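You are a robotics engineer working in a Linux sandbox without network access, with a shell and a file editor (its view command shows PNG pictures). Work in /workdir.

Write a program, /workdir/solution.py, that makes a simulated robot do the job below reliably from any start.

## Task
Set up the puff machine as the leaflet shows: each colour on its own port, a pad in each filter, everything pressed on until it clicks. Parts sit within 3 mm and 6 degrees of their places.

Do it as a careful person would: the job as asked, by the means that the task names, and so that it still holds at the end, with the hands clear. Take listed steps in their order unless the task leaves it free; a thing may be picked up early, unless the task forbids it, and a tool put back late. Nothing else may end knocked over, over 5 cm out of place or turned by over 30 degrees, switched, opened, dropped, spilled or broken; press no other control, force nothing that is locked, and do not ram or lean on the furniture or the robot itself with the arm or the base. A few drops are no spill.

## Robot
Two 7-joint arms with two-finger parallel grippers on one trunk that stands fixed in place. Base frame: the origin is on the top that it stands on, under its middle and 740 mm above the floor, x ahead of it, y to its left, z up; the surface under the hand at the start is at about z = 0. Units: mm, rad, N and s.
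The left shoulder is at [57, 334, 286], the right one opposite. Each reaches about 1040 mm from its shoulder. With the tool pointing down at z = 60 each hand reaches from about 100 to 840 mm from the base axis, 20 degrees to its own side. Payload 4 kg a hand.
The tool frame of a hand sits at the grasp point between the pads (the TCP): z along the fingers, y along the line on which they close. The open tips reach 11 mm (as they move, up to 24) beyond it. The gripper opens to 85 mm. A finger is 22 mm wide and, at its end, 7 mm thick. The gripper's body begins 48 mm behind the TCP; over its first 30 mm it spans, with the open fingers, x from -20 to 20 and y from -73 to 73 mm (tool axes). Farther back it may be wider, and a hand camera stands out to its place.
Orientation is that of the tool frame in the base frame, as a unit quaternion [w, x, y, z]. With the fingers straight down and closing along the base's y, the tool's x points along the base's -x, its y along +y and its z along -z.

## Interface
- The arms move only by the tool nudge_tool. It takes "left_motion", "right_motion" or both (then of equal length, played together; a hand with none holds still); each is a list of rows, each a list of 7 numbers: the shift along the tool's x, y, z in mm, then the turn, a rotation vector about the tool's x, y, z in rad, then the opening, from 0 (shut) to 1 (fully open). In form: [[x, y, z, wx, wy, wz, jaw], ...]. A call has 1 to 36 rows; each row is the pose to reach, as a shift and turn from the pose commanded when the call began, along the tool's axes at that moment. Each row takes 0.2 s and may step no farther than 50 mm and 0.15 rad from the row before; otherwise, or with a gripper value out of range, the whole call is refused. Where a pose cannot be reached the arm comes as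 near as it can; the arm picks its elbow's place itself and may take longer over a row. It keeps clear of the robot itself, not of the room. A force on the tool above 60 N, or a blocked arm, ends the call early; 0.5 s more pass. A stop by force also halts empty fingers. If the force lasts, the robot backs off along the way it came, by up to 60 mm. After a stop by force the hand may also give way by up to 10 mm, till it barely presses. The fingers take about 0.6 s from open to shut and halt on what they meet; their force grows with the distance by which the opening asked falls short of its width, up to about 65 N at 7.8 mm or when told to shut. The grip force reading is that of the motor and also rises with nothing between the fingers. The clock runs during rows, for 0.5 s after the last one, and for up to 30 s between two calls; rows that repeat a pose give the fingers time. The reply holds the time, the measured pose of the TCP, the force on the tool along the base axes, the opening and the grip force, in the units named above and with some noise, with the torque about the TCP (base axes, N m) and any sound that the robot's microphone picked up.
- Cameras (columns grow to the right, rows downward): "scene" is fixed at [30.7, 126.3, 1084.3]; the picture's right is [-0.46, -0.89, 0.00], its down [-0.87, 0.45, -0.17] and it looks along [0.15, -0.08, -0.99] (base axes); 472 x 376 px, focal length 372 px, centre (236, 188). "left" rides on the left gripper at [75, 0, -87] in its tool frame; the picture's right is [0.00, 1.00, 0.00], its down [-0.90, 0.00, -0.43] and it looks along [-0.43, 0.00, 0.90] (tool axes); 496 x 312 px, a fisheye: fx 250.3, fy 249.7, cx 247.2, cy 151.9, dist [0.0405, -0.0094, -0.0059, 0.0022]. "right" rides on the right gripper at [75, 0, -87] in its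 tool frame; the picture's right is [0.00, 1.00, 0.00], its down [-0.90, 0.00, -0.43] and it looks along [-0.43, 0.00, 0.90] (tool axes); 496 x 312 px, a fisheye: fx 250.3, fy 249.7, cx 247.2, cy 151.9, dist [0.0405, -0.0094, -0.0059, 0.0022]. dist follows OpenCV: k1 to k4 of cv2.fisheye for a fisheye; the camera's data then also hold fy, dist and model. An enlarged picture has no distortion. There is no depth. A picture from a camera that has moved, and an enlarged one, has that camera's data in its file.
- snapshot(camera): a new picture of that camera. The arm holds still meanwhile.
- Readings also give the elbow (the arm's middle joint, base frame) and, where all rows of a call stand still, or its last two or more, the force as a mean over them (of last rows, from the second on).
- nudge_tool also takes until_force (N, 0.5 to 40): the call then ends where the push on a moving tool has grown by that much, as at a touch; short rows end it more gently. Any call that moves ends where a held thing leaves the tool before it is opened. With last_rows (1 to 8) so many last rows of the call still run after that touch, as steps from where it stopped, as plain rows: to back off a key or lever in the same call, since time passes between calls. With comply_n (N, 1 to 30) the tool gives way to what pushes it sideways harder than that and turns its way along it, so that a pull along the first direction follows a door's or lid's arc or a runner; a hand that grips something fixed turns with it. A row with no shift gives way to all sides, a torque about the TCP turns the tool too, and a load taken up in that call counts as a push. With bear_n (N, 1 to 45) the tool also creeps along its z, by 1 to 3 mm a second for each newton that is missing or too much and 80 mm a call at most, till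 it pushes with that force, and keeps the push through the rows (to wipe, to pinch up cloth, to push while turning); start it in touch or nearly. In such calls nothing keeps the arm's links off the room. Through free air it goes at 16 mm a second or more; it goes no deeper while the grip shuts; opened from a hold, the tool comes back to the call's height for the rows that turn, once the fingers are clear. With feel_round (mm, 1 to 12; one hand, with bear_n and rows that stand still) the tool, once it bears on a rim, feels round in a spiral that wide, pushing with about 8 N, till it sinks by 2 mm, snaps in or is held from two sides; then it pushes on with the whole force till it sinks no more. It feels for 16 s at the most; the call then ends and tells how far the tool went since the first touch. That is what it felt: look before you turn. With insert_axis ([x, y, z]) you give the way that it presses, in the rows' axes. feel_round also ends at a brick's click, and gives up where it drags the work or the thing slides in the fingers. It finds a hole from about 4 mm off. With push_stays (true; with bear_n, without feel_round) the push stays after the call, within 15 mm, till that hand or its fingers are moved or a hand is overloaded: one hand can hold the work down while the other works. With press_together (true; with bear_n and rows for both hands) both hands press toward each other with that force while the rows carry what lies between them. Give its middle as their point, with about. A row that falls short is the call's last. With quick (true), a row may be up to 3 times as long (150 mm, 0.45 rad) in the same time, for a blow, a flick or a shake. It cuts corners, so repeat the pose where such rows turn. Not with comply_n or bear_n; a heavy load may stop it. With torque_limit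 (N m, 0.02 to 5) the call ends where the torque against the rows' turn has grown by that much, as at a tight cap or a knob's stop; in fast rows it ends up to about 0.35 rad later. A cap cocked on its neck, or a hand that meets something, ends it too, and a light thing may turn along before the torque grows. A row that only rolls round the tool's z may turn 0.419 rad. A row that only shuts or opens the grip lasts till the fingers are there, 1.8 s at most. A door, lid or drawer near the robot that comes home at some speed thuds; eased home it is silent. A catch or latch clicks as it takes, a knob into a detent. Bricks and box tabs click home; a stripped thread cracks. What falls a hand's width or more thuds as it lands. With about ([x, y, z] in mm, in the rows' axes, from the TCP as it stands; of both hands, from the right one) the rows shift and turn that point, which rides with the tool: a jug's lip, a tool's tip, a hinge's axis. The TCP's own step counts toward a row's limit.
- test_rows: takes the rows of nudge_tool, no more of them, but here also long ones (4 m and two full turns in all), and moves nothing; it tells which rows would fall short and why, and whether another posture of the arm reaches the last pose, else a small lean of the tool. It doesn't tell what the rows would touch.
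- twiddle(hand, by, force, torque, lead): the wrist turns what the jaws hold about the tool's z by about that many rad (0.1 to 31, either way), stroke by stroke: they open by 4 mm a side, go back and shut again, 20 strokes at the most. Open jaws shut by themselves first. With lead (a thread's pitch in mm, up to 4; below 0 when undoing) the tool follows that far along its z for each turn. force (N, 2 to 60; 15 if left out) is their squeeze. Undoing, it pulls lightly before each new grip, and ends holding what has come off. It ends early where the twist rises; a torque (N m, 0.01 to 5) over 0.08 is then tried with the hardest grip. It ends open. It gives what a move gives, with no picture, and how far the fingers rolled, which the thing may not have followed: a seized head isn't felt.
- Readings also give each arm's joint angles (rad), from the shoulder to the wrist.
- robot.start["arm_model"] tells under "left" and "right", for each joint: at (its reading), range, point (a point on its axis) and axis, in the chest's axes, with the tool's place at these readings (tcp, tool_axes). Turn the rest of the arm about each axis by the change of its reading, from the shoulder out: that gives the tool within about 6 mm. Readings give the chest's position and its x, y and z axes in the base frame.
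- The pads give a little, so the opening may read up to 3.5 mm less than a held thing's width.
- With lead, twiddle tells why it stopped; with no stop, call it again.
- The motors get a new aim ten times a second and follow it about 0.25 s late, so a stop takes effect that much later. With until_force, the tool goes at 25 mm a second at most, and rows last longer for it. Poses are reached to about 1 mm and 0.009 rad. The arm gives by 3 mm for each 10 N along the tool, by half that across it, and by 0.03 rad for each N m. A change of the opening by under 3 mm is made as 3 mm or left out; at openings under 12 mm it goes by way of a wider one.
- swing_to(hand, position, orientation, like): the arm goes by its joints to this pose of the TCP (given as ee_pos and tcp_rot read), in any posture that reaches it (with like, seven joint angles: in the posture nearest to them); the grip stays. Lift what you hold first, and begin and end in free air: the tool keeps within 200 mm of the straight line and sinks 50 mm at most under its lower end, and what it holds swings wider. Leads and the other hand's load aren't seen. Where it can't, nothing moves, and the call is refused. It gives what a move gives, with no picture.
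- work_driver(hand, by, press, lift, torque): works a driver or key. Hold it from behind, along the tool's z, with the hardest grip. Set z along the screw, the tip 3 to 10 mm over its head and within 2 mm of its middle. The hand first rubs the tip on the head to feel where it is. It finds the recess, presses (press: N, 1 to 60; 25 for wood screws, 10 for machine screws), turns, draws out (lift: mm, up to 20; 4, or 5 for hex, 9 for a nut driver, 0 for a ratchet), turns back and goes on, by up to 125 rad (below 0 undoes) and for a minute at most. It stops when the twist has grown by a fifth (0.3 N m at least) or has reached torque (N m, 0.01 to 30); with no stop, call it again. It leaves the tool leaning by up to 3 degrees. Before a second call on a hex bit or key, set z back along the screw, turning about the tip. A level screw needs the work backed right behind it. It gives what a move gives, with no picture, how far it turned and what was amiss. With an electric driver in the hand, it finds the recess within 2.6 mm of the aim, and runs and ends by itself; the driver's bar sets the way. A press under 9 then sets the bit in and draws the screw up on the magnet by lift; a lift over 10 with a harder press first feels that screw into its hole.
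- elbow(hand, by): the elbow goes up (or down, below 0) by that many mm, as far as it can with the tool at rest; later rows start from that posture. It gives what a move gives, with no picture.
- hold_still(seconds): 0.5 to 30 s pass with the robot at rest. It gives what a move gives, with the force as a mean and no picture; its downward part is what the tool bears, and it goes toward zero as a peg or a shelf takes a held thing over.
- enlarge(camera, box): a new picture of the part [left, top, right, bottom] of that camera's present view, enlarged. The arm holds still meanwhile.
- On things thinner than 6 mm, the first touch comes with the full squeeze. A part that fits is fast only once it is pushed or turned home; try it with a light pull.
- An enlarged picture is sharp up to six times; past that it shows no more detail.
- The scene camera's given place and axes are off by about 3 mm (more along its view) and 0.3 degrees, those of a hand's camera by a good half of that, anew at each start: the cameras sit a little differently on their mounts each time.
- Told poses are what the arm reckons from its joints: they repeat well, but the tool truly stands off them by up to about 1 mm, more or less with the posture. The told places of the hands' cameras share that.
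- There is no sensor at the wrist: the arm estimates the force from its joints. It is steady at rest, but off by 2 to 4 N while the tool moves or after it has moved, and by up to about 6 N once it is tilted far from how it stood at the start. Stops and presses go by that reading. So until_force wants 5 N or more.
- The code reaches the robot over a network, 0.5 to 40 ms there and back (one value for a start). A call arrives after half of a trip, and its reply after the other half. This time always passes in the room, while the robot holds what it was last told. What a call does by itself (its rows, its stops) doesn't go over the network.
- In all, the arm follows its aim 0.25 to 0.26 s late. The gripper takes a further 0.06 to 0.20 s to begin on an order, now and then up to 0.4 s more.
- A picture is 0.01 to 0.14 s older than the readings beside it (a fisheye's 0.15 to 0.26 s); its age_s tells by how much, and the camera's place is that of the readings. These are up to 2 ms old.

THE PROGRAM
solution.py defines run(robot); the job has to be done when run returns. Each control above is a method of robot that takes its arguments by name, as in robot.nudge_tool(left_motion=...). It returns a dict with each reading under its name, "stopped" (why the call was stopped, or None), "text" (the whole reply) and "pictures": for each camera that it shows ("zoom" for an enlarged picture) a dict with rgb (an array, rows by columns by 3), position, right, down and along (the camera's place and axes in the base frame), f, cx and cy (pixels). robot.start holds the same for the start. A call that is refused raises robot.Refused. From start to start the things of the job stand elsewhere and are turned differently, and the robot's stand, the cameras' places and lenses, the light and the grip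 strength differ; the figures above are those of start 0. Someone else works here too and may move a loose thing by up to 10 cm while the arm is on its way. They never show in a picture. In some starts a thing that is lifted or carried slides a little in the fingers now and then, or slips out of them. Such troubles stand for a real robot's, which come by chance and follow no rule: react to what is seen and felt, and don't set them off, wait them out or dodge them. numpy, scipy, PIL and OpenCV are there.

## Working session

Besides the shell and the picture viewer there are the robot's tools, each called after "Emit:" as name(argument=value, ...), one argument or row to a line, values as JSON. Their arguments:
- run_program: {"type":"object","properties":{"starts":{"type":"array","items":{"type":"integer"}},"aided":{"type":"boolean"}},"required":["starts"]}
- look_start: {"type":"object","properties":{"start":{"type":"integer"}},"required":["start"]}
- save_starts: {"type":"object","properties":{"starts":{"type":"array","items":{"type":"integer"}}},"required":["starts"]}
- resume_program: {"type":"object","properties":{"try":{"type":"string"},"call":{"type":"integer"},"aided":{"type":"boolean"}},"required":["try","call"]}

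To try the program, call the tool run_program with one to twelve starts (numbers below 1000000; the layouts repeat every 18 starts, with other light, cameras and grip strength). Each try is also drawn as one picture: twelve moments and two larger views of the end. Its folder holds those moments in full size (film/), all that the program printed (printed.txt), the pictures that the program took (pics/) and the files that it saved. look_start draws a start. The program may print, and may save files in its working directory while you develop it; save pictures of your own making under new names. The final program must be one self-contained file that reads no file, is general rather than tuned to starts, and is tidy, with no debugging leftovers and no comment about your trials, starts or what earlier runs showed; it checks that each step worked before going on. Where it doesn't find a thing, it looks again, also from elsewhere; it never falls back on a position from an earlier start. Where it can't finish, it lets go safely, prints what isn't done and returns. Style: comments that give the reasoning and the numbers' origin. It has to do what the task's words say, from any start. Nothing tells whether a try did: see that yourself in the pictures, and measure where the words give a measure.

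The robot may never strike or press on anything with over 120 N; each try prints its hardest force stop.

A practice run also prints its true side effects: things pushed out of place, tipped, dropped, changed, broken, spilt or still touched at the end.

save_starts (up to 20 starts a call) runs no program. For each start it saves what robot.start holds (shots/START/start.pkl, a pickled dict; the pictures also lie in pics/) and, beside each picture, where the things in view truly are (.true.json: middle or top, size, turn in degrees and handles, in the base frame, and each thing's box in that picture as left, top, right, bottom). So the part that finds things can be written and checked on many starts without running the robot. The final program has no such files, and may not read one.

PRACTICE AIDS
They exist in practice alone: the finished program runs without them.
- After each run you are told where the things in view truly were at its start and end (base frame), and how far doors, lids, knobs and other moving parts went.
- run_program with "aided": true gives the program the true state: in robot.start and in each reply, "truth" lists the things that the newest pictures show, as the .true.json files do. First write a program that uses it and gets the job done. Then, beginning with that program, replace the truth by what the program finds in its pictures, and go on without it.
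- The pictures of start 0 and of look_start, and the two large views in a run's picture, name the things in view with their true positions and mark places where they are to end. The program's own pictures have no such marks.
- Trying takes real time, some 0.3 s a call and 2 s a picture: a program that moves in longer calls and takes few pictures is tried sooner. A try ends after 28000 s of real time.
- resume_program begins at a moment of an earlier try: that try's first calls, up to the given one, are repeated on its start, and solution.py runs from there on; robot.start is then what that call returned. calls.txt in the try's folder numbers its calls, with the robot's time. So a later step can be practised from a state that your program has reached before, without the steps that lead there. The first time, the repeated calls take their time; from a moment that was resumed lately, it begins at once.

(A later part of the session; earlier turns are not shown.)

```bash
cd /workdir; cat src/d_arm.py src/e_view.py src/f_fixtures.py
```

```text
# ---------------------------------------------------------------- the arms

DOWN = np.diag([-1.0, 1, -1])
UPPER_ARM, FOREARM, WRIST = 420.8, 314.4, 309.5     # link lengths out of robot.start["arm_model"]
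JOINT_LIMITS = np.array([3.05, 2.2, 3.05, 2.53, 3.05, 2.04, 3.05])    # from the same
FULL_GAP = 85.0
CAMERA = np.array([75.0, 0, -87])                   # in the tool frame; columns: right, down, along
CAMERA_AXES = np.column_stack([EY, (-0.902, 0, -0.432), (-0.432, 0, 0.902)])


def about_z(angles):
    return turn(np.multiply.outer(angles, EZ))


def about_y(angles):
    return turn(np.multiply.outer(angles, EY))


class Hand:
    """One arm with its gripper and camera. A pose is a TCP position with the tool's axes.

    The joints turn about z, y, z, y, z, y, z. Postures are planned with the elbow upright over
    the line from shoulder to wrist (third joint at zero).
    """

    def __init__(self, robot, readings, side):
        self.robot, self.readings, self.side = robot, readings, side
        self.outward = 1 if side == "left" else -1
        self.shoulder = np.array([60, 330 * self.outward, 285.8])
        self.signs = np.array([-1, 1, 1, 1, 1, 1, 1] if side == "left" else [1, 1, -1, 1, -1, 1, -1])
        self.opening = FULL_GAP
        self.camera_error = np.zeros(6)     # shift and turn of the camera from its told place
        self.colour_cast = np.ones(3)
        self.bias = np.zeros(3)             # by which it reckons the ports to be off their records
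        self.load = None                    # the held thing, in the tool frame
        self.hold = None                    # how it was meant to be held
        self.snapped = False

    def reading(self, name):
        return np.array(self.readings[f"{self.side}_{name}"], float)

    @property
    def pose(self):
        w, x, y, z = self.reading("tcp_rot")
        return self.reading("ee_pos"), Rotation.from_quat([x, y, z, w]).as_matrix()

    @property
    def gap(self):
        return float(self.reading("finger_gap"))

    @property
    def angles(self):
        return self.reading("joint angles") * self.signs

    @property
    def filled(self):
        """Whether the fingers have something as wide as the hold between them."""
        least = max(self.hold.opening + 0.5, self.hold.gap - 4.5)
        return least < self.gap < self.hold.width + 2.5 and self.reading("grip_force") > 3

    def joints(self, positions, axes):
        """Joint angles for poses, and a cost that is infinite out of reach and grows near limits."""
        wrist = positions - WRIST * axes[..., 2] - self.shoulder
        span = np.linalg.norm(wrist, axis=-1)
        bend = np.arccos(np.clip((span ** 2 - UPPER_ARM ** 2 - FOREARM ** 2) / (2 * UPPER_ARM * FOREARM), -1, 1))
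        heading = np.arctan2(wrist[..., 1], wrist[..., 0])
        lift = (np.arccos(wrist[..., 2] / span)
                - np.arctan2(FOREARM * np.sin(bend), UPPER_ARM + FOREARM * np.cos(bend)))
        rest = np.swapaxes(about_z(heading) @ about_y(lift + bend), -1, -2) @ axes * (-1, -1, 1)
        angles = np.stack([heading, lift, 0 * lift, bend, np.arctan2(rest[..., 1, 2], rest[..., 0, 2]),
                           np.arccos(np.clip(rest[..., 2, 2], -1, 1)),
                           np.arctan2(rest[..., 2, 1], -rest[..., 2, 0])], axis=-1)
        # Inside the joints' ranges, and away from a stretched elbow or a straight wrist.
        low = np.array([-2.2, -1.0, -1, 0.35, -2.0, 0.4, -2.9])
        high = np.array([2.2, 1.9, 1, 2.47, 2.0, 1.98, 2.9])
        room = np.minimum(angles - low, high - angles)
        across = np.maximum(-self.outward * (wrist + self.shoulder)[..., 1] - 150, 0)    # into the other arm's room
        cost = (np.maximum(1 - room / 0.3, 0) ** 2).sum(axis=-1) + (across / 80) ** 2
        return angles, np.where(room.min(axis=-1) < 0, np.inf, cost)

    def forward(self, angles):
        """Elbow, wrist, TCP and tool axes at the given joint angles."""
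        t = np.moveaxis(angles, -1, 0)
        axes = about_z(t[0]) @ about_y(t[1])
        elbow = self.shoulder + UPPER_ARM * axes[..., 2]
        axes = axes @ about_z(t[2]) @ about_y(t[3])
        wrist = elbow + FOREARM * axes[..., 2]
        axes = axes @ about_z(t[4]) @ about_y(t[5]) @ about_z(t[6]) * (-1, -1, 1)
        return elbow, wrist, wrist + WRIST * axes[..., 2], axes

    def drift(self, poses):
        """The joint angles that the arm will truly have at each of the poses in turn.

        It turns its joints as little as it can, so a roll of the tool makes the elbow creep round.
        """
        angles = self.angles
        for position, axes in poses:
            for _ in range(3):
                _, _, positions, frames = self.forward(np.vstack([angles + 1e-5 * np.eye(7), angles]))
                twists = Rotation.from_matrix(np.vstack([frames[:7], [axes]]) @ frames[7].T).as_rotvec()
                moves = np.column_stack([np.vstack([positions[:7], position]) - positions[7], 300 * twists])
                angles = angles + np.linalg.lstsq(moves[:7].T / 1e-5, moves[7], rcond=1e-3)[0]
            yield angles

    def solids(self, angles=None):
        """The room that arm and gripper take up, now or at the given joint angles."""
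        elbow, wrist, position, axes = self.forward(self.angles if angles is None else angles)
        fingers, body = gripper(round(self.gap))
        return moved(fingers + body, position, axes) + [
            rod(self.shoulder, elbow, 60), rod(elbow, wrist, 55),
            drum(48, -WRIST - 50, -180, position, axes), drum(65, -65, 65, elbow)]

    def solids_in_own_view(self):
        """Fingers and knuckles; the rest of the hand is behind its camera."""
        fingers, body = gripper(round(self.gap))
        return moved(fingers + body[:6], *self.pose)

    def call(self, control, **arguments):
        reply = getattr(self.robot, control)(**arguments)
        self.readings.update({name: value for name, value in reply.items() if name != "pictures"})
        heard = " ".join(line for line in reply["text"].splitlines() if line.startswith("heard"))
        self.snapped |= "snap" in heard or "click" in heard
        return reply

    def follow(self, poses, stride=45.0, **options):
        """Moves through the poses on straight stretches. Returns why it was stopped, or None."""
        steps, (position, axes) = [], self.pose
        for next_position, next_axes in poses:
            twist = Rotation.from_matrix(axes.T @ next_axes).as_rotvec()
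            count = int(np.ceil(max(np.linalg.norm(next_position - position) / stride,
                                    np.linalg.norm(twist) / 0.12, 1e-6)))
            steps += [(position + (next_position - position) * k / count, axes @ turn(twist * k / count))
                      for k in range(1, count + 1)]
            position, axes = next_position, next_axes
        while steps:
            # Rows count from the measured pose, so each call also takes out the last one's error.
            position, axes = self.pose
            rows = []
            while steps and len(rows) < 36:
                row = np.r_[axes.T @ (steps[0][0] - position), Rotation.from_matrix(axes.T @ steps[0][1]).as_rotvec()]
                step = row - (rows[-1] if rows else 0)
                excess = max(np.linalg.norm(step[:3]) / 49.5, np.linalg.norm(step[3:]) / 0.148)
                if rows and excess > 1:
                    break
                if excess > 4:
                    return "fell short"
                rows.append(row - step * (1 - 1 / excess) if excess > 1 else row)
                if excess <= 1:
                    steps.pop(0)
            motion = [[*map(float, row), self.opening / FULL_GAP] for row in rows]
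            stopped = self.call("nudge_tool", **{f"{self.side}_motion": motion}, **options)["stopped"]
            if stopped:
                return stopped
            if steps and np.linalg.norm(self.pose[0] - position - axes @ rows[-1][:3]) > 30:
                return "fell short"
        return None

    def arc(self, start, end):
        """Poses from one set of joint angles to another with all joints turning evenly."""
        _, _, positions, axes = self.forward(np.linspace(start, end, 200))
        twists = Rotation.from_matrix(np.swapaxes(axes[:-1], 1, 2) @ axes[1:]).magnitude()
        rows = np.r_[0, np.cumsum(np.maximum(np.linalg.norm(np.diff(positions, axis=0), axis=1) / 43, twists / 0.115))]
        shares = np.interp(np.linspace(0, rows[-1], int(rows[-1]) + 2), rows, np.linspace(0, 1, 200))
        return start + shares[1:, None] * (end - start)

    def go(self, position, axes, **options):
        return self.follow([(position, axes)], **options)

    def shift(self, way, **options):
        position, axes = self.pose
        return self.go(position + way, axes, **options)

    def set_opening(self, opening):
        self.opening = float(np.clip(opening, 0, FULL_GAP))
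        self.call("nudge_tool", **{f"{self.side}_motion": [[0, 0, 0, 0, 0, 0, self.opening / FULL_GAP]]})

    def swing(self, position, axes):
        """Goes by the joints into the planned posture. Tells whether it did."""
        x, y, z, w = Rotation.from_matrix(axes).as_quat()
        like = self.joints(position, axes)[0] * self.signs
        try:
            return not self.call("swing_to", hand=self.side, position=position.tolist(),
                                 orientation=[float(w), float(x), float(y), float(z)], like=like.tolist())["stopped"]
        except self.robot.Refused:
            return False


# ---------------------------------------------------------------- pictures

class View:
    """A picture with its camera. Pixel k spans k..k+1, as in the robot's camera data."""

    def __init__(self, picture, hand, robot_solids):
        self.picture, self.hand, self.robot_solids = picture, hand, robot_solids
        self.f = np.array([picture["f"], picture.get("fy", picture["f"])])
        self.centre = np.array([picture["cx"], picture["cy"]])
        self.size = np.array(picture["rgb"].shape[1::-1])
        self.fisheye = np.array(picture["dist"]) if "dist" in picture else None
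        self.correct(hand.camera_error)
        self.balance(hand.colour_cast)

    def correct(self, error):
        told = np.column_stack([self.picture[name] for name in ("right", "down", "along")])
        self.eye = self.picture["position"] + told @ error[:3]
        self.axes = told @ turn(error[3:])

    def balance(self, cast):
        raw = cv2.GaussianBlur(self.picture["rgb"].astype(np.float32), (0, 0), 0.8)
        rgb = raw / cast.astype(np.float32)
        # A channel that is clipped at 255 is truly brighter: as bright as the brightest, on white.
        self.rgb = rgb + np.clip((raw - 244) / 8, 0, 1) * (rgb.max(axis=2, keepdims=True) - rgb)

    def _bent(self, off_axis):
        return off_axis * np.polyval(np.r_[self.fisheye[::-1], 1], off_axis ** 2)

    def project(self, points):
        local = (points - self.eye) @ self.axes
        if self.fisheye is None:
            return self.centre + self.f * local[..., :2] / np.maximum(local[..., 2:], 1e-3)
        radius = np.maximum(np.hypot(local[..., :1], local[..., 1:2]), 1e-9)
        # Past 75 degrees, beyond the picture's corners, the lens polynomial would fold back.
        bent = self._bent(np.minimum(np.arctan2(radius, local[..., 2:]), 1.3))
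        return self.centre + self.f * local[..., :2] * bent / radius

    def rays(self, pixels):
        flat = (np.asarray(pixels, float) - self.centre) / self.f
        if self.fisheye is not None:
            bent, grid = np.maximum(np.linalg.norm(flat, axis=-1, keepdims=True), 1e-9), np.linspace(0, 1.3, 200)
            flat = flat / bent * np.tan(np.interp(bent, self._bent(grid), grid))
        return unit(np.concatenate([flat, np.ones_like(flat[..., :1])], axis=-1) @ self.axes.T)

    def at_height(self, pixels, height):
        rays = self.rays(pixels)
        return self.eye + rays * (height - self.eye[2]) / np.minimum(rays[..., 2:], -0.05)

    def frames(self, points, border=2):
        pixels = self.project(points)
        return ((pixels > border) & (pixels < self.size - border)).all(axis=-1)

    def sample(self, image, points):
        """The image's values where the points (rows by columns by 3) fall; 0 outside."""
        pixels = (self.project(points) - 0.5).astype(np.float32)
        return cv2.remap(image, pixels, None, cv2.INTER_LINEAR)

    def free(self):
        return self.clear_of(self.robot_solids)

    def clear_of(self, solids):
        """1 where the picture shows none of the solids, else 0 (judged on every third pixel)."""
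        grid = np.stack(np.meshgrid(*(np.arange(1.5, n, 3) for n in self.size)), axis=-1)
        hidden = Space(solids).hides(self.eye + 2500 * self.rays(grid).reshape(-1, 3), self.eye)
        hidden = cv2.dilate(hidden.reshape(grid.shape[:2]).astype(np.uint8), np.ones((3, 3)))
        return 1 - cv2.resize(hidden, tuple(self.size), interpolation=cv2.INTER_NEAREST).astype(np.float32)


def tint(rgb, colour):
    """How strongly balanced pixels show a colour, whatever their brightness; grey gives 0 or less."""
    r, g, b = np.moveaxis(rgb, -1, 0)
    if colour == "red":         # wood and tan have more green than blue
        return (r - g - 1.5 * np.maximum(g - b, 0)) / (r + 12)
    if colour == "green":
        return (g - np.maximum(r, b)) / (g + 12)
    blue = (np.minimum(g, b) - r - 2 * np.maximum(g - b, 0)) / (g + 12)
    # The flow tube's glass has 0.05 of it, the table 0.01 at most and the machine over 0.15.
    return 7 * np.minimum(blue - 0.008, 0.14 - blue) if colour == "glass" else blue


def lightness(rgb, window):
    """Log of how much whiter each pixel is than most of the window round it."""
    grey = rgb.min(axis=2)
    ground = cv2.medianBlur(np.clip(grey, 0, 255).astype(np.uint8), window)
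    return np.log((grey + 4) / (ground + np.float32(4)))


# ---------------------------------------------------------------- machine, blocks and leaflet

MACHINE = np.array([117.5, 45, 42])         # half length, half width, height
BLOCK = np.array([105, 26, 24])
BLOCK_HOLES = (-90, -70, -45, 0, 45, 70, 90)    # four of these, by which way round it lies
# The leaflet is an A3 board that leans back by 30 degrees; its frame sits at its lower edge.
BOARD = np.array([210, 297])
BOARD_AXES = np.column_stack([EX, (0, 0.5, 0.866), (0, -0.866, 0.5)])


class Fixture:
    """A large thing that stays on the table, at a place (x, y, yaw)."""

    def __init__(self, kind, place):
        self.kind, self.place = kind, np.array(place, float)
        self.origin, self.axes = np.r_[place[:2], 0], about_z(place[2])
        self.size = (MACHINE if kind == "machine" else BLOCK).astype(float)
        self.top = float(self.size[2])

    def carries(self, point):
        """Whether its flat top is under the point."""
        return self.kind != "leaflet" and bool((np.abs((point - self.origin) @ self.axes)[:2] < self.size[:2]).all())

    def corners(self):
        """Points on the table that it surely covers."""
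        xs, ys = ((-200, 200), (0, 150)) if self.kind == "leaflet" else np.outer(self.size[:2], (-1, 1))
        return self.origin + np.array(list(itertools.product(xs, ys, [0]))) @ self.axes.T

    def solids(self):
        local = [box(self.size * (-1, -1, 0), self.size)]
        if self.kind == "machine":          # the tabs that it is screwed down by
            local.append(box((-self.size[0] - 11, -24, 0), (self.size[0] + 11, 24, 5)))
        if self.kind == "leaflet":          # board and stand, with spare room: it is placed less exactly
            local = [box((-216, 0, -12), (216, 303, 6), axes=BOARD_AXES), box((-216, 80, 0), (216, 195, 130))]
        return moved(local, self.origin, self.axes)


def table_grid(cell):
    """Points of the table's plane as far as the arms reach, x down the rows."""
    x, y = np.meshgrid(np.arange(-100, 1150, cell), np.arange(-900, 900, cell), indexing="ij")
    return np.dstack([x, y, 0 * x])


def mosaic(views, images, points, masks=None):
    """The mean of what the views show at the points; near views count most."""
    total, weight = 0, 1e-9
    for k, (view, image) in enumerate(zip(views, images)):
        seen = view.sample(view.free if masks is None else masks[k], points) > 0.99
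        seen = seen * 300 / np.linalg.norm(points - view.eye, axis=-1)
        total, weight = total + seen ** 2 * view.sample(image, points), weight + seen ** 2
    return (total / weight).astype(np.float32)


def rim(half_x, half_y, grown, spacing):
    """Points round a rectangle, pushed outward by grown; their order doesn't depend on that."""
    xs, ys = (np.linspace(-half + 4, half - 4, int(2 * half / spacing) + 1) for half in (half_x, half_y))
    return np.array([(x, side * (half_y + grown), 0) for x in xs for side in (-1, 1)]
                    + [(side * (half_x + grown), y, 0) for y in ys for side in (-1, 1)])


def face(half_x, half_y, spacing):
    return np.array([(x, y, 0) for x in np.arange(-half_x + 4, half_x - 3, spacing)
                     for y in np.arange(-half_y + 4, half_y - 3, spacing)])


def scan(views, images, inside, outside, yaws, cell, masks=None):
    """For each yaw and table cell: how much more the images show inside a pattern than outside."""
    grid = table_grid(cell)
    points = np.vstack([inside, outside])
    weights = np.r_[np.full(len(inside), 1 / len(inside)), np.full(len(outside), -1 / len(outside))]
    reach = int(np.hypot(points[:, 0], points[:, 1]).max() / cell) + 2
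    scores = np.zeros((len(yaws), *grid.shape[:2]), np.float32)
    heights = points[:, 2].round()
    for height in np.unique(heights):
        layer = mosaic(views, images, grid + height * EZ, masks)
        for k, yaw in enumerate(yaws):
            kernel = np.zeros((2 * reach + 1, 2 * reach + 1), np.float32)
            cells = np.round(points[heights == height] @ about_z(yaw).T / cell).astype(int) + reach
            np.add.at(kernel, (cells[:, 0], cells[:, 1]), weights[heights == height])
            scores[k] += cv2.filter2D(layer, -1, kernel, borderType=cv2.BORDER_CONSTANT)
    return scores, grid


def best_place(scores, grid, yaws):
    k, row, column = np.unravel_index(scores.argmax(), scores.shape)
    return np.r_[grid[row, column, :2], yaws[k]], float(scores.max())


def settle_outline(views, images, place, outline, widths, most):
    """Shifts and turns a place till the images step down across its outline, ever more sharply.

    outline(grown) gives its points; a step counts up to most. Returns the place and the mean step.
    """
    steps = np.array(list(itertools.product((0, -0.5, 0.5, -1, 1), repeat=3)))
    for width in widths:
        pairs = np.array([outline(-width), outline(width)])
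        tried = place + steps * width * (1, 1, 1 / np.hypot(pairs[..., 0], pairs[..., 1]).max())
        inner, outer = (points @ np.swapaxes(about_z(tried[:, 2]), 1, 2) + tried[:, None] * (1, 1, 0)
                        for points in pairs)
        total, count = 0, 1e-9
        for view, image in zip(views, images):
            seen = np.minimum(view.sample(view.free, inner), view.sample(view.free, outer)).min(axis=0) > 0.99
            step = np.clip(view.sample(image, inner) - view.sample(image, outer), -most / 4, most)
            total, count = total + (step * seen).sum(axis=1), count + seen.sum()
        place = tried[np.argmax(total)]
    return place, float(np.max(total) / count)


def find_machine(views):
    """The slate-blue box and its three ports by colour, or None."""
    blue = [np.clip(tint(view.rgb, "blue"), 0, 0.2) for view in views]
    yaws, top = np.radians(np.arange(0, 180, 4)), MACHINE[2] * EZ
    scores, grid = scan(views, blue, face(*MACHINE[:2], 5) + top, rim(*MACHINE[:2], 20, 5) + top, yaws, 5)
    place, score = best_place(scores, grid, yaws)
    if score < 0.05:
        return None
    place, _ = settle_outline(views, blue, place, lambda grown: rim(*MACHINE[:2], grown, 8) + top, (8, 5, 3), 0.2)
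    machine = Fixture("machine", place)
    tops = machine.origin + (np.mgrid[-110:110:1.0, -35:35:1.0, 55:56].reshape(3, 220, 70).T @ machine.axes.T)
    ring = cv2.circle(np.zeros((33, 33), np.float32), (16, 16), 11, 1, 8)
    ports = {}
    for colour in ("red", "green", "white"):
        images = [lightness(view.rgb, 31) if colour == "white" else tint(view.rgb, colour) for view in views]
        shown = cv2.filter2D(mosaic(views, images, tops), -1, ring / ring.sum(), borderType=cv2.BORDER_CONSTANT)
        if shown.max() < 0.1:
            return None
        ports[colour] = tops[np.unravel_index(shown.argmax(), shown.shape)] * (1, 1, 0) + top
    return machine, ports


def find_leaflet(views, machine):
    """The one large slanted face that is full of print, or None."""
    greys = [view.rgb.mean(axis=2) + 5 for view in views]
    paper = [cv2.morphologyEx(grey, cv2.MORPH_CLOSE, np.ones((15, 15))) for grey in greys]
    ink = [np.clip(1 - grey / blank - 0.08, 0, 0.25) for grey, blank in zip(greys, paper)]
    masks = [view.clear_of(view.robot_solids + machine.solids()) for view in views]

    def on_board(points):
        points = (points + BOARD[1] / 2 * EY) @ BOARD_AXES.T
        return np.column_stack([points[:, :2], np.maximum(points[:, 2], 0)])

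    def outline(grown, spacing=14):
        return on_board(rim(BOARD[0], BOARD[1] / 2, grown, spacing))

    inside = on_board(face(BOARD[0], BOARD[1] / 2, 36))
    inside = np.vstack([inside, inside + 12 * EX, inside + 24 * EX])
    yaws = np.radians(np.arange(0, 360, 6))
    scores, grid = scan(views, ink, inside, np.vstack([outline(25, 36), outline(50, 36)]), yaws, 10, masks)
    for k, yaw in enumerate(yaws):      # it is there to be read: its face is toward the machine
        scores[k][(machine.origin - grid) @ about_z(yaw)[:, 1] > -50] = 0
    place, score = best_place(scores, grid, yaws)
    if score < 0.015:
        return None
    place, _ = settle_outline(views, [np.log(blank) for blank in paper], place, outline,
                              (24, 24, 16, 16, 10, 6, 4, 3), 0.2)
    return Fixture("leaflet", place)


def block_outline(grown):
    return rim(*BLOCK[:2], grown, 6) + BLOCK[2] * EZ


def find_blocks(views, others):
    """Long pale tops, at most two."""
    solids = [solid for other in others for solid in other.solids()]
    masks = [view.clear_of(view.robot_solids + solids) for view in views]
    pale = [np.clip(lightness(view.rgb, 71), -0.05, 0.25) for view in views]
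    yaws = np.radians(np.arange(0, 180, 4))
    scores, grid = scan(views, pale, face(*BLOCK[:2], 4) + BLOCK[2] * EZ, block_outline(12), yaws, 4, masks)
    blocks = []
    for _ in range(6):
        place, score = best_place(scores, grid, yaws)
        if score < 0.08 or len(blocks) == 2:
            break
        place, step = settle_outline(views, [np.log(view.rgb.min(axis=2) + 4) for view in views], place,
                                     block_outline, (6, 4, 3, 2), 0.3)
        block = Fixture("block", place)
        scores[:, (np.abs((grid - block.origin) @ block.axes)[..., :2] < BLOCK[:2] + (70, 25)).all(axis=-1)] = 0
        if step > 0.1:
            blocks.append(block)
    return blocks


def find_table(views, fixtures, known):
    """Goes outward from known points on the table to its edges; gives two opposite corners.

    The table is a plain rectangle square to the machine. At its edge, whether a wall or a drop
    lies beyond, the shade steps by 8 % and more along a straight line; on its top by under 3 %.
    """
    axes, solids = fixtures[0].axes[:, :2], [solid for fixture in fixtures for solid in fixture.solids()]
    masks = [view.clear_of(view.robot_solids + solids) for view in views]
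    bounds = np.array([(known @ axes).min(axis=0), (known @ axes).max(axis=0)])
    corners = bounds.copy()
    for end, k in itertools.product((0, 1), repeat=2):
        outward = bounds[end, k] + (2 * end - 1) * np.arange(-8, 500, 4.0)
        points = outward[:, None, None] * axes[:, k] + np.arange(*bounds[:, 1 - k], 20)[:, None] * axes[:, 1 - k]
        shades = np.ma.hstack([np.ma.array(np.log(view.sample(view.rgb, points) + 5),
                                           mask=np.dstack([view.sample(mask, points) < 0.99] * 3))
                               for view, mask in zip(views, masks)])
        steps = np.abs(shades[4:] - shades[:-4]).max(axis=2)
        plain = (np.ma.median(steps, axis=1).filled(1) < 0.035) & (steps.count(axis=1) > 12)
        corners[end, k] = outward[2 + np.cumprod(plain).sum()]
    return corners @ axes.T
```

```bash
cd /workdir; cat src/g_parts.py
```

```text
# ---------------------------------------------------------------- finding and measuring the parts

class Thing:
    """A part or port at a pose. quality tells how well it matched its last picture, 0 to 1."""

    def __init__(self, kind, colour, foot, axis=EZ):
        self.kind, self.colour, self.shape = kind, colour, SHAPES[kind]
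        self.foot, self.axis = np.array(foot, float), unit(axis)
        self.quality = 0.0

    def __str__(self):
        return self.kind if self.kind in ("pad", "flow tube") else f"{self.colour} {self.kind}"

    @property
    def middle(self):
        return self.at(self.shape.length / 2)

    @property
    def ends(self):
        return np.array([self.foot, self.at(self.shape.length)])

    @property
    def bottom(self):
        return self.foot[2] + self.shape.lowest(self.axis)

    @property
    def tilt(self):
        return angle(self.axis, EZ)

    def at(self, height):
        return self.foot + height * self.axis

    def put(self, foot, axis):
        other = Thing(self.kind, self.colour, foot, axis)
        other.quality = self.quality
        return other

    def turned(self, axis):
        """About its middle."""
        return self.put(self.middle - unit(axis) * self.shape.length / 2, axis)

    def lowered(self, floor, view):
        """Shifted along the line of sight till it rests at that height, if one is given."""
        if floor is None:
            return self
        sight = unit(self.middle - view.eye)
        return self.put(self.foot + sight * (floor - self.bottom) / min(sight[2], -0.3), self.axis)

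    def rated(self, quality):
        self.quality = float(quality)
        return self

    def carried(self, position, axes):
        """From the tool frame into the base frame."""
        return self.put(position + axes @ self.foot, axes @ self.axis)

    def in_tool(self, position, axes):
        return self.put((self.foot - position) @ axes, self.axis @ axes)

    def solids(self, grown=0.0):
        return [drum(r + grown, low - grown, high + grown, self.foot, frame_of(self.axis))
                for r, low, high in self.shape.drums]

    def hulls(self, drums):
        """For each of the drums, points round both its ends."""
        circle = np.array([level(a) for a in np.arange(24) * np.pi / 12]) @ frame_of(self.axis).T
        return [np.vstack([self.at(low) + r * circle, self.at(high) + r * circle]) for r, low, high in drums]


def paint(outlines, size):
    """A mask of the convex hulls of lists of pixel positions."""
    mask = np.zeros(size[::-1], np.uint8)
    for pixels in outlines:
        corners = np.round((np.clip(pixels, -3000, 3000) - 0.5) * 8).astype(np.int32)
        cv2.fillConvexPoly(mask, cv2.convexHull(corners), 1, shift=3)
    return mask


def find_edges(thing, view, reach, blockers):
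    """Looks for the thing's edges within reach (mm) of where its pose puts them.

    Returns the points in view, the way across each edge, how far that way the picture has it,
    how sure that is (0 to 1) and which points are on the silhouette.
    """
    axes = frame_of(thing.axis)
    local, across, outer = thing.shape.edges((view.eye - thing.foot) @ axes)
    points, across = thing.foot + local @ axes.T, across @ axes.T
    seen = view.frames(points - reach * across) & view.frames(points + reach * across)
    # Starting a little toward the eye, so that what it stands on or in doesn't hide it.
    lifted = points + 1.5 * unit(view.eye - points)
    for side in (-0.7, 0.7):
        seen &= ~blockers.hides(lifted + side * across, view.eye)
    local, points, across, outer = local[seen], points[seen], across[seen], outer[seen]
    if len(points) == 0:
        return points, across, np.zeros(0), np.zeros(0), outer
    pixel = np.linalg.norm(thing.middle - view.eye) / view.f[0]
    blur = max(0.14, 0.1 * reach, 0.6 * pixel)
    offsets = np.linspace(-1, 1, 61) * (reach + 2.5 * blur)
    cell = offsets[1] - offsets[0]
    profiles = view.sample(view.rgb, points[:, None] + offsets[:, None] * across[:, None])
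    slope = ndimage.gaussian_filter1d(profiles, blur / cell, axis=1, order=1) / cell
    # Scaled to the share of the brightness by which a sharp step would change it.
    scale = 2.5 * np.hypot(blur, 1.3 * pixel)
    strength = scale * np.linalg.norm(slope, axis=2) / (np.linalg.norm(profiles, axis=2).mean(axis=1)[:, None] + 25)
    if thing.colour in PAINTS:
        # On the silhouette its own colour has to end; shadows and other things' edges don't do that.
        low, high = thing.shape.painted[0][1], thing.shape.painted[-1][2]
        own = outer & (local[:, 2] >= low) & (local[:, 2] <= high)
        ending = -scale * ndimage.gaussian_filter1d(tint(profiles, thing.colour), 2 * blur / cell, axis=1, order=1) / cell
        strength[own] = (0.5 * np.minimum(strength, 0.5) * (0.4 + np.clip(ending / 0.08, 0, 1.6))
                         + np.maximum(ending, 0) * (reach > 1.5))[own]
    inner = strength[:, 1:-1]
    peaks = (inner > strength[:, :-2]) & (inner >= strength[:, 2:]) & (np.abs(offsets[1:-1]) <= reach)
    k = 1 + (peaks * inner / (1 + (offsets[1:-1] / reach) ** 2)).argmax(axis=1)
    before, peak, after = (strength[np.arange(len(k)), k + d] for d in (-1, 0, 1))
    shift = offsets[k] + cell * np.clip(0.5 * (after - before) / np.maximum(2 * peak - before - after, 1e-6), -1, 1)
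    sure = peaks.any(axis=1) * np.clip((peak - 0.02) / 0.07, 0, 1)
    if thing.kind == "pad" and reach > 1.2:     # its faint rim would latch onto its white face, 2.5 mm in
        sure *= np.hypot(local[:, 0], local[:, 1]) < 18
    return points, across, shift, sure, outer


def colour_share(thing, view, blockers):
    """How much of the thing's painted side that is in view shows its colour."""
    points = np.vstack([thing.at(height) + 0.7 * (hull[:24:3] - thing.at(low))
                        for (_, low, high), hull in zip(thing.shape.painted, thing.hulls(thing.shape.painted))
                        for height in np.linspace(low, high, 4)])
    points = points[view.frames(points) & ~blockers.hides(points + 3 * unit(view.eye - points), view.eye)]
    if len(points) < 4:
        return 1.0
    if thing.kind == "e-cigarette":     # end for end it has the same outline; only its tan foot tells
        ends = thing.at(np.array([[20], [84]]))
        foot, top = tint(view.sample(view.rgb, ends[None])[0], thing.colour)
        if foot > max(top, 0) + 0.1 and view.frames(ends).all():
            return 0.0
    rgb = view.sample(view.rgb, points[None])[0]
    if thing.colour not in PAINTS:
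        return float(np.mean(np.maximum(tint(rgb, "red"), tint(rgb, "green")) < 0.15))
    return float(np.mean(tint(rgb, thing.colour) > 0.04))


def fit(thing, view, blockers, reaches=(3, 2, 1.3, 0.9, 0.7), loose=(15, 15, 15), wobble=0.3, floor=None,
        loose_axes=np.eye(3), anchor=None, square_to=None):
    """The pose near the given one whose edges lie on those of the picture, or of a list of them.

    loose (mm, along loose_axes, at the height anchor on its axis) and wobble (rad) tell how well
    the given pose is known; floor is the height that its lowest point rests on, square_to a
    direction that its axis is square to.
    """
    first, anchor = thing, thing.shape.length / 2 if anchor is None else anchor
    views = view if isinstance(view, list) else [view]
    for reach in reaches:
        points, across, shift, sure, _ = map(np.concatenate, zip(*(find_edges(thing, each, reach, blockers) for each in views)))
        if sure.sum() < 8:
            return first.put(first.foot, first.axis).rated(0.0)
        # The unknowns: a shift of its middle and a turn about two pivots through that.
        middle, pivots = thing.middle, frame_of(thing.axis)[:, :2]
        rows = np.column_stack([across, np.cross(points - middle, across) @ pivots])
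        scaled = loose_axes.T / np.reshape(loose, (3, 1))
        known_rows = np.vstack([scaled @ np.hstack([np.eye(3), np.cross(pivots.T, thing.at(anchor) - middle).T]),
                                np.eye(5)[3:] / wobble])
        known = np.r_[scaled @ (first.at(anchor) - thing.at(anchor)), np.cross(thing.axis, first.axis) @ pivots / wobble]
        if square_to is not None:
            known_rows = np.vstack([known_rows, np.r_[0, 0, 0, np.cross(thing.axis, square_to) @ pivots] / 0.005])
            known = np.r_[known, -thing.axis @ square_to / 0.005]
        if floor is not None:
            rise = [(thing.shape.lowest(turn(0.02 * p) @ thing.axis) - thing.shape.lowest(turn(-0.02 * p) @ thing.axis))
                    / 0.04 - thing.shape.length / 2 * np.cross(p, thing.axis)[2] for p in pivots.T]
            known_rows = np.vstack([known_rows, np.r_[EZ, rise] / 0.1])
            known = np.r_[known, (floor - thing.bottom) / 0.1]
        change = np.zeros(5)
        for spread in (0.8, 0.4, 0.3, 0.25):
            # Edge points are good to some 0.2 mm, but neighbours err alike: ten count as one.
            weight = sure / (1 + ((shift - rows @ change) / (spread * reach)) ** 2) ** 2 / (10 * 0.2 ** 2)
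            change = np.linalg.solve(rows.T @ (weight[:, None] * rows) + known_rows.T @ known_rows,
                                     rows.T @ (weight * shift) + known_rows.T @ known)
        axis = turn(pivots @ change[3:]) @ thing.axis
        thing = thing.put(middle + change[:3] - axis * thing.shape.length / 2, axis)
    # Each picture errs by half a pixel, and its camera's place by some 0.3 mm.
    close = 0.3 * len(views) + 0.5 * np.linalg.norm(thing.middle - views[0].eye) / views[0].f[0]
    matched = sure / (1 + ((shift - rows @ change) / close) ** 4)
    # Edges alone would find a pad in the bore of an empty cup.
    share = min(colour_share(thing, each, blockers) for each in views)
    return thing.rated(matched.sum() / (len(matched) + 6) * min(share / 0.35, 1))


def polish(thing, view, blockers, floor=None):
    """Fits again from other starts: a disc seen nearly along its axis looks much alike in several
    tilts, and a slender part's sides match wherever along them it lies."""
    for _ in range(3):
        if thing.kind in RODS:
            starts = [thing.put(thing.at(slide), thing.axis) for slide in (0, -4, 4, -8, 8, -12, 12, -16, 16)]
        else:
            sight = unit(view.eye - thing.middle)
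            axes = [thing.axis, 2 * (thing.axis @ sight) * sight - thing.axis]
            axes += [turn(0.22 * frame_of(thing.axis) @ level(a)) @ thing.axis for a in np.arange(4) * np.pi / 2]
            starts = [thing.turned(axis) for axis in axes]
        best = max((fit(start.lowered(floor, view), view, blockers, (2, 1.3, 0.9, 0.7), loose=(15, 15, 6), floor=floor)
                    for start in starts), key=lambda each: each.quality)
        if best.quality < thing.quality + 0.015:
            break
        thing = best
    return thing


def floors_under(point, view, things, fixtures):
    """The heights of the table and of the flat tops that a thing seen toward the point may lie on."""
    def over(height):
        return view.at_height(view.project(point), height + 9)

    floors = {0.0} | {fixture.top for fixture in fixtures if fixture.carries(over(fixture.top))}
    for thing in things:
        top = thing.at(thing.shape.length)
        if thing.shape.radius > 15 and thing.tilt < 0.1 and apart(over(top[2]), top) < thing.shape.radius + 4:
            floors.add(round(top[2]))
    return floors


# The tilts (degrees) in which the short parts can come to rest, alone or leaning on something.
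RESTS = {"cup": (0, 17, 35, 90, 163, 180), "cover": (0, 17, 35, 90, 148, 180), "seal": (0, 65, 90, 115, 180),
         "pad": (0, 22, 90)}
RODS = {"e-cigarette": 4.0, "flow tube": 12.0}      # the slender parts, and their feet's height in a block
KINDS = {"red": ("cup", "cover", "seal", "e-cigarette"), "green": ("cup", "cover", "seal", "e-cigarette"),
         "white": ("pad",), "glass": ("flow tube",)}
PAINTS = ("red", "green")


class Patch:
    """A picture round one spot, redrawn square to the line of sight at 1 mm to the pixel."""
    SIZE = 240

    def __init__(self, view, spot):
        self.view, self.spot = view, spot
        self.axes, self.distance = frame_of(unit(spot - view.eye)), np.linalg.norm(spot - view.eye)
        self.points = self.point(np.dstack(np.meshgrid(*[np.arange(self.SIZE) + 0.5] * 2)))
        self.framed = view.frames(self.points)
        self.rgb = view.sample(view.rgb, self.points)

    def point(self, pixels):
        return self.spot + (pixels - self.SIZE / 2) @ self.axes[:, :2].T

    def project(self, points):
        local = (points - self.view.eye) @ self.axes
        return local[..., :2] / local[..., 2:] * self.distance + self.SIZE / 2

    def silhouette(self, thing, drums=None):
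        return paint([self.project(hull) for hull in thing.hulls(drums or thing.shape.painted)], (self.SIZE,) * 2)

    def behind(self, solids):
        """Where the solids hide the spot's height."""
        way = self.points[::2, ::2].reshape(-1, 3) - self.view.eye
        ends = self.view.eye + way * (self.spot[2] - self.view.eye[2]) / np.minimum(way[:, 2:], -1)
        hidden = Space(solids).hides(ends, self.view.eye).reshape(self.SIZE // 2, -1).astype(np.uint8)
        return cv2.dilate(cv2.resize(hidden, (self.SIZE,) * 2), np.ones((5, 5))) > 0

    def shows(self, colour, table):
        """0 to 1: how surely each pixel has the colour. table marks pixels that may be bare table."""
        if colour != "white":
            return np.clip((tint(self.rgb, colour) - 0.05) / 0.07, 0, 1) * self.framed
        grey = self.rgb.min(axis=2)
        bare = grey[table & (grey > 0.8 * self.rgb.max(axis=2))]
        ground = np.percentile(bare, 60) if len(bare) else 255
        return np.clip((grey / (ground + 1) - 1.06) / 0.08, 0, 1) * self.framed


def guesses(patch, evidence, colour, floors):
    """Slides each short kind's silhouette in each resting pose over the evidence; gives the best few."""
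    found, leeway = [], 32
    for kind, floor in itertools.product([kind for kind in KINDS[colour] if kind in RESTS], floors):
        shape = SHAPES[kind]
        centre = (shape.painted[0][1] + shape.painted[-1][2]) / 2
        for tilt in np.radians(RESTS[kind]):
            tried = []
            for heading in np.radians(np.arange(0, 360, 12) if np.sin(tilt) > 0.01 else [0]):
                axis = np.cos(tilt) * EZ + np.sin(tilt) * level(heading)
                height = floor - shape.lowest(axis) + centre * axis[2]
                seen_at = patch.view.at_height(patch.view.project(patch.spot), height)
                mask = patch.silhouette(Thing(kind, colour, seen_at - centre * axis, axis))
                x, y, w, h = cv2.boundingRect(mask)
                if w == 0:
                    continue
                x0, y0 = max(x - leeway, 0), max(y - leeway, 0)
                scores = cv2.matchTemplate(evidence[y0:y + h + leeway, x0:x + w + leeway],
                                           mask[y:y + h, x:x + w].astype(np.float32), cv2.TM_CCORR)
                _, score, _, (dx, dy) = cv2.minMaxLoc(scores)
                pixel = patch.view.project(patch.point(np.array([x0 + dx - x, y0 + dy - y]) + patch.SIZE / 2))
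                tried.append((score, Thing(kind, colour, patch.view.at_height(pixel, height) - centre * axis, axis)))
            tried.sort(key=lambda pair: -pair[0])
            # A silhouette often looks alike from two sides; the edges will tell.
            found += tried[:1] + [pair for pair in tried if angle(pair[1].axis, tried[0][1].axis) > 0.5][:1]
    found.sort(key=lambda pair: -pair[0])
    return [thing for score, thing in found if score > max(0.7 * found[0][0], 40)][:18]


def recognise(view, spot, colour, known, fixtures):
    """The short part of the colour that lies at the spot besides the known things, or None."""
    patch = Patch(view, spot)
    solids = view.robot_solids + [solid for other in known + fixtures for solid in other.solids()]
    pale = view.robot_solids + [solid for other in fixtures if other.kind != "machine" for solid in other.solids()]
    floors = floors_under(spot, view, known, fixtures)
    hidden = patch.behind(solids)
    shown = patch.shows(colour, patch.framed & ~hidden)
    if colour == "white":
        shown[patch.behind(pale)] = 0
    for thing in known:
        if thing.colour == colour and apart(thing.middle, spot) < 250:
            shown[cv2.dilate(patch.silhouette(thing), np.ones((3, 3))) > 0] = 0
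    evidence = np.where(hidden | ~patch.framed, shown, 2.5 * shown - 1.5).astype(np.float32)
    blockers = Space(solids)

    def score(thing):
        return max(evidence[patch.silhouette(thing) > 0].sum(), 0) ** 0.5 * thing.quality * (thing.bottom > -9)

    fitted = [fit(guess, view, blockers, loose=(15, 15, 6)) for guess in guesses(patch, evidence, colour, floors)]
    fitted = sorted((thing for thing in fitted if thing.quality > 0.35), key=score)[-2:]
    best = max((polish(thing, view, blockers) for thing in fitted), key=score, default=None)
    return best if best and best.quality > 0.45 and score(best) > 0 else None


def blobs(view, colour, known, fixtures):
    """Where a view shows the colour apart from the known things: (point, area in mm^2) each."""
    # The blocks are white; the machine's sheen is like glass, which only a close look tells apart.
    alike = {"white": "block", "glass": "machine" if view.fisheye is not None else None}.get(colour)
    masked = [fixture for fixture in fixtures if fixture.kind in ("leaflet", alike)]
    free = view.free * view.clear_of([solid for fixture in masked for solid in fixture.solids()] or ROBOT_BASE)
    for thing in known:
        if thing.colour == colour and view.frames(thing.middle, -60):
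            margin = 1 + 2 * int(1.5 + 2 * view.f[0] / np.linalg.norm(thing.middle - view.eye))
            own = paint([view.project(hull) for hull in thing.hulls(thing.shape.drums)], view.size)
            free = free * (1 - cv2.dilate(own, np.ones((margin, margin))))
    if colour == "white":
        window = min(1 + 2 * int(60 * view.f[0] / view.eye[2]), 255)
        mask = (lightness(view.rgb, window) > 0.11) & (tint(view.rgb, "blue") > -0.3)
    elif colour == "glass":     # blurred outlines of blue things have that tint too, but are thin
        mask = ndimage.binary_opening(tint(view.rgb, colour) > 0.11, np.ones((5, 5)))
    else:
        mask = tint(view.rgb, colour) > 0.13
    _, _, stats, centres = cv2.connectedComponentsWithStats((mask * free).astype(np.uint8))
    found = []
    for (_, _, width, height, count), centre in zip(stats[1:], centres[1:] + 0.5):
        point = view.at_height(centre, 14)
        pixel = np.linalg.norm(point - view.eye) / view.f[0]
        least = 30 if colour in PAINTS else 250
        if count >= 6 and least < count * pixel ** 2 < 8000 and max(width, height) * pixel < 190:
            found.append((point, count * pixel ** 2))
    return found


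def triangulate(kind, colour, views, spot, known, fixtures):
    """The slender part near the spot, from two pictures from different sides, or None."""
    blockers = Space([solid for view in views for solid in view.robot_solids]
                     + [solid for other in known + fixtures for solid in other.solids()])
    crossings = []
    for pair in itertools.product(*(blobs(view, colour, known, fixtures) for view in views)):
        rays = [unit(point - view.eye) for (point, _), view in zip(pair, views)]
        squares = [np.eye(3) - np.outer(ray, ray) for ray in rays]
        centre = np.linalg.lstsq(sum(squares), sum(square @ view.eye for square, view in zip(squares, views)), rcond=None)[0]
        if np.linalg.norm(squares[0] @ (centre - views[0].eye)) < 10 and -10 < centre[2] < 170 and apart(centre, spot) < 110:
            crossings.append((pair[0][1] * pair[1][1], centre))
    _, low, high = SHAPES[kind].painted[0]
    axes = np.array([np.cos(tilt) * EZ + np.sin(tilt) * level(heading) for tilt in np.radians(np.arange(0, 91, 5))
                     for heading in np.radians(np.arange(0, 360, 4))])
    found = []
    for _, centre in sorted(crossings, key=lambda crossing: -crossing[0])[:2]:
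        lines = centre + axes[:, None] * np.linspace(low - high, high - low, 15)[:, None] / 2
        cover = sum(view.sample(cv2.GaussianBlur(np.clip(tint(view.rgb, colour), 0, 0.2), (0, 0), 6), lines) for view in views)
        axis = axes[cover.sum(axis=1).argmax()]
        for way in (axis, -axis):
            guess = Thing(kind, colour, centre - way * (low + high) / 2, way)
            found.append(polish(fit(guess, views, blockers, (6, 4, 3, 2, 1.3, 0.9)), views, blockers))
    return max((thing for thing in found if thing.quality > 0.45), key=lambda thing: thing.quality, default=None)


def calibrate(hand, views, ports):
    """Finds the error of the hand camera's told place together with the ports' places.

    The views are from all round and from two heights: only the true camera place lets each
    port stand at the same spot in all of them. Returns the ports as this hand reckons them.
    """
    ports, error = [port.put(port.foot, EZ) for port in ports], np.zeros(6)
    blockers = [Space(view.robot_solids) for view in views]
    # As the task states: about 2 mm and 0.2 degrees; the ports' places are free.
    firmness = 1 / np.r_[[2.0] * 3, [0.003] * 3, [20.0] * 2 * len(ports)]
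    for reach in (6, 4, 2.5, 1.5, 1, 0.8):
        rows, shifts, sures = [], [], []
        for view, blocking in zip(views, blockers):
            view.correct(error)
            for k, port in enumerate(ports):
                points, across, shift, sure, outer = find_edges(port, view, reach, blocking)
                row = np.zeros((len(points), len(firmness)))
                row[:, :3] = -across @ view.axes
                row[:, 3:6] = -np.cross(points - view.eye, across) @ view.axes
                row[:, 6 + 2 * k:8 + 2 * k] = across[:, :2]
                rows.append(row)
                shifts.append(shift)
                sures.append(sure * (outer | (reach < 2)))
        rows, shift, sure = np.vstack(rows), np.concatenate(shifts), np.concatenate(sures)
        change = np.zeros(len(firmness))
        for spread in (1.0, 0.6, 0.4):
            weight = sure / (1 + ((shift - rows @ change) / (spread * reach)) ** 2) ** 2 / (10 * 0.25 ** 2)
            change = np.linalg.solve(rows.T @ (weight[:, None] * rows) + np.diag(firmness ** 2),
                                     rows.T @ (weight * shift) - firmness ** 2 * np.r_[error, 0 * change[6:]])
        error = error + change[:6]
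        for port, step in zip(ports, change[6:].reshape(-1, 2)):
            port.foot[:2] += step
    matched = (sure * (np.abs(shift - rows @ change) < 0.5)).sum() / max(len(sure), 1)
    if matched < 0.4:
        raise Trouble(f"the ports match only {matched:.0%} of their edges in the {hand.side} camera")
    hand.camera_error = error
    return [port.rated(matched) for port in ports]
```

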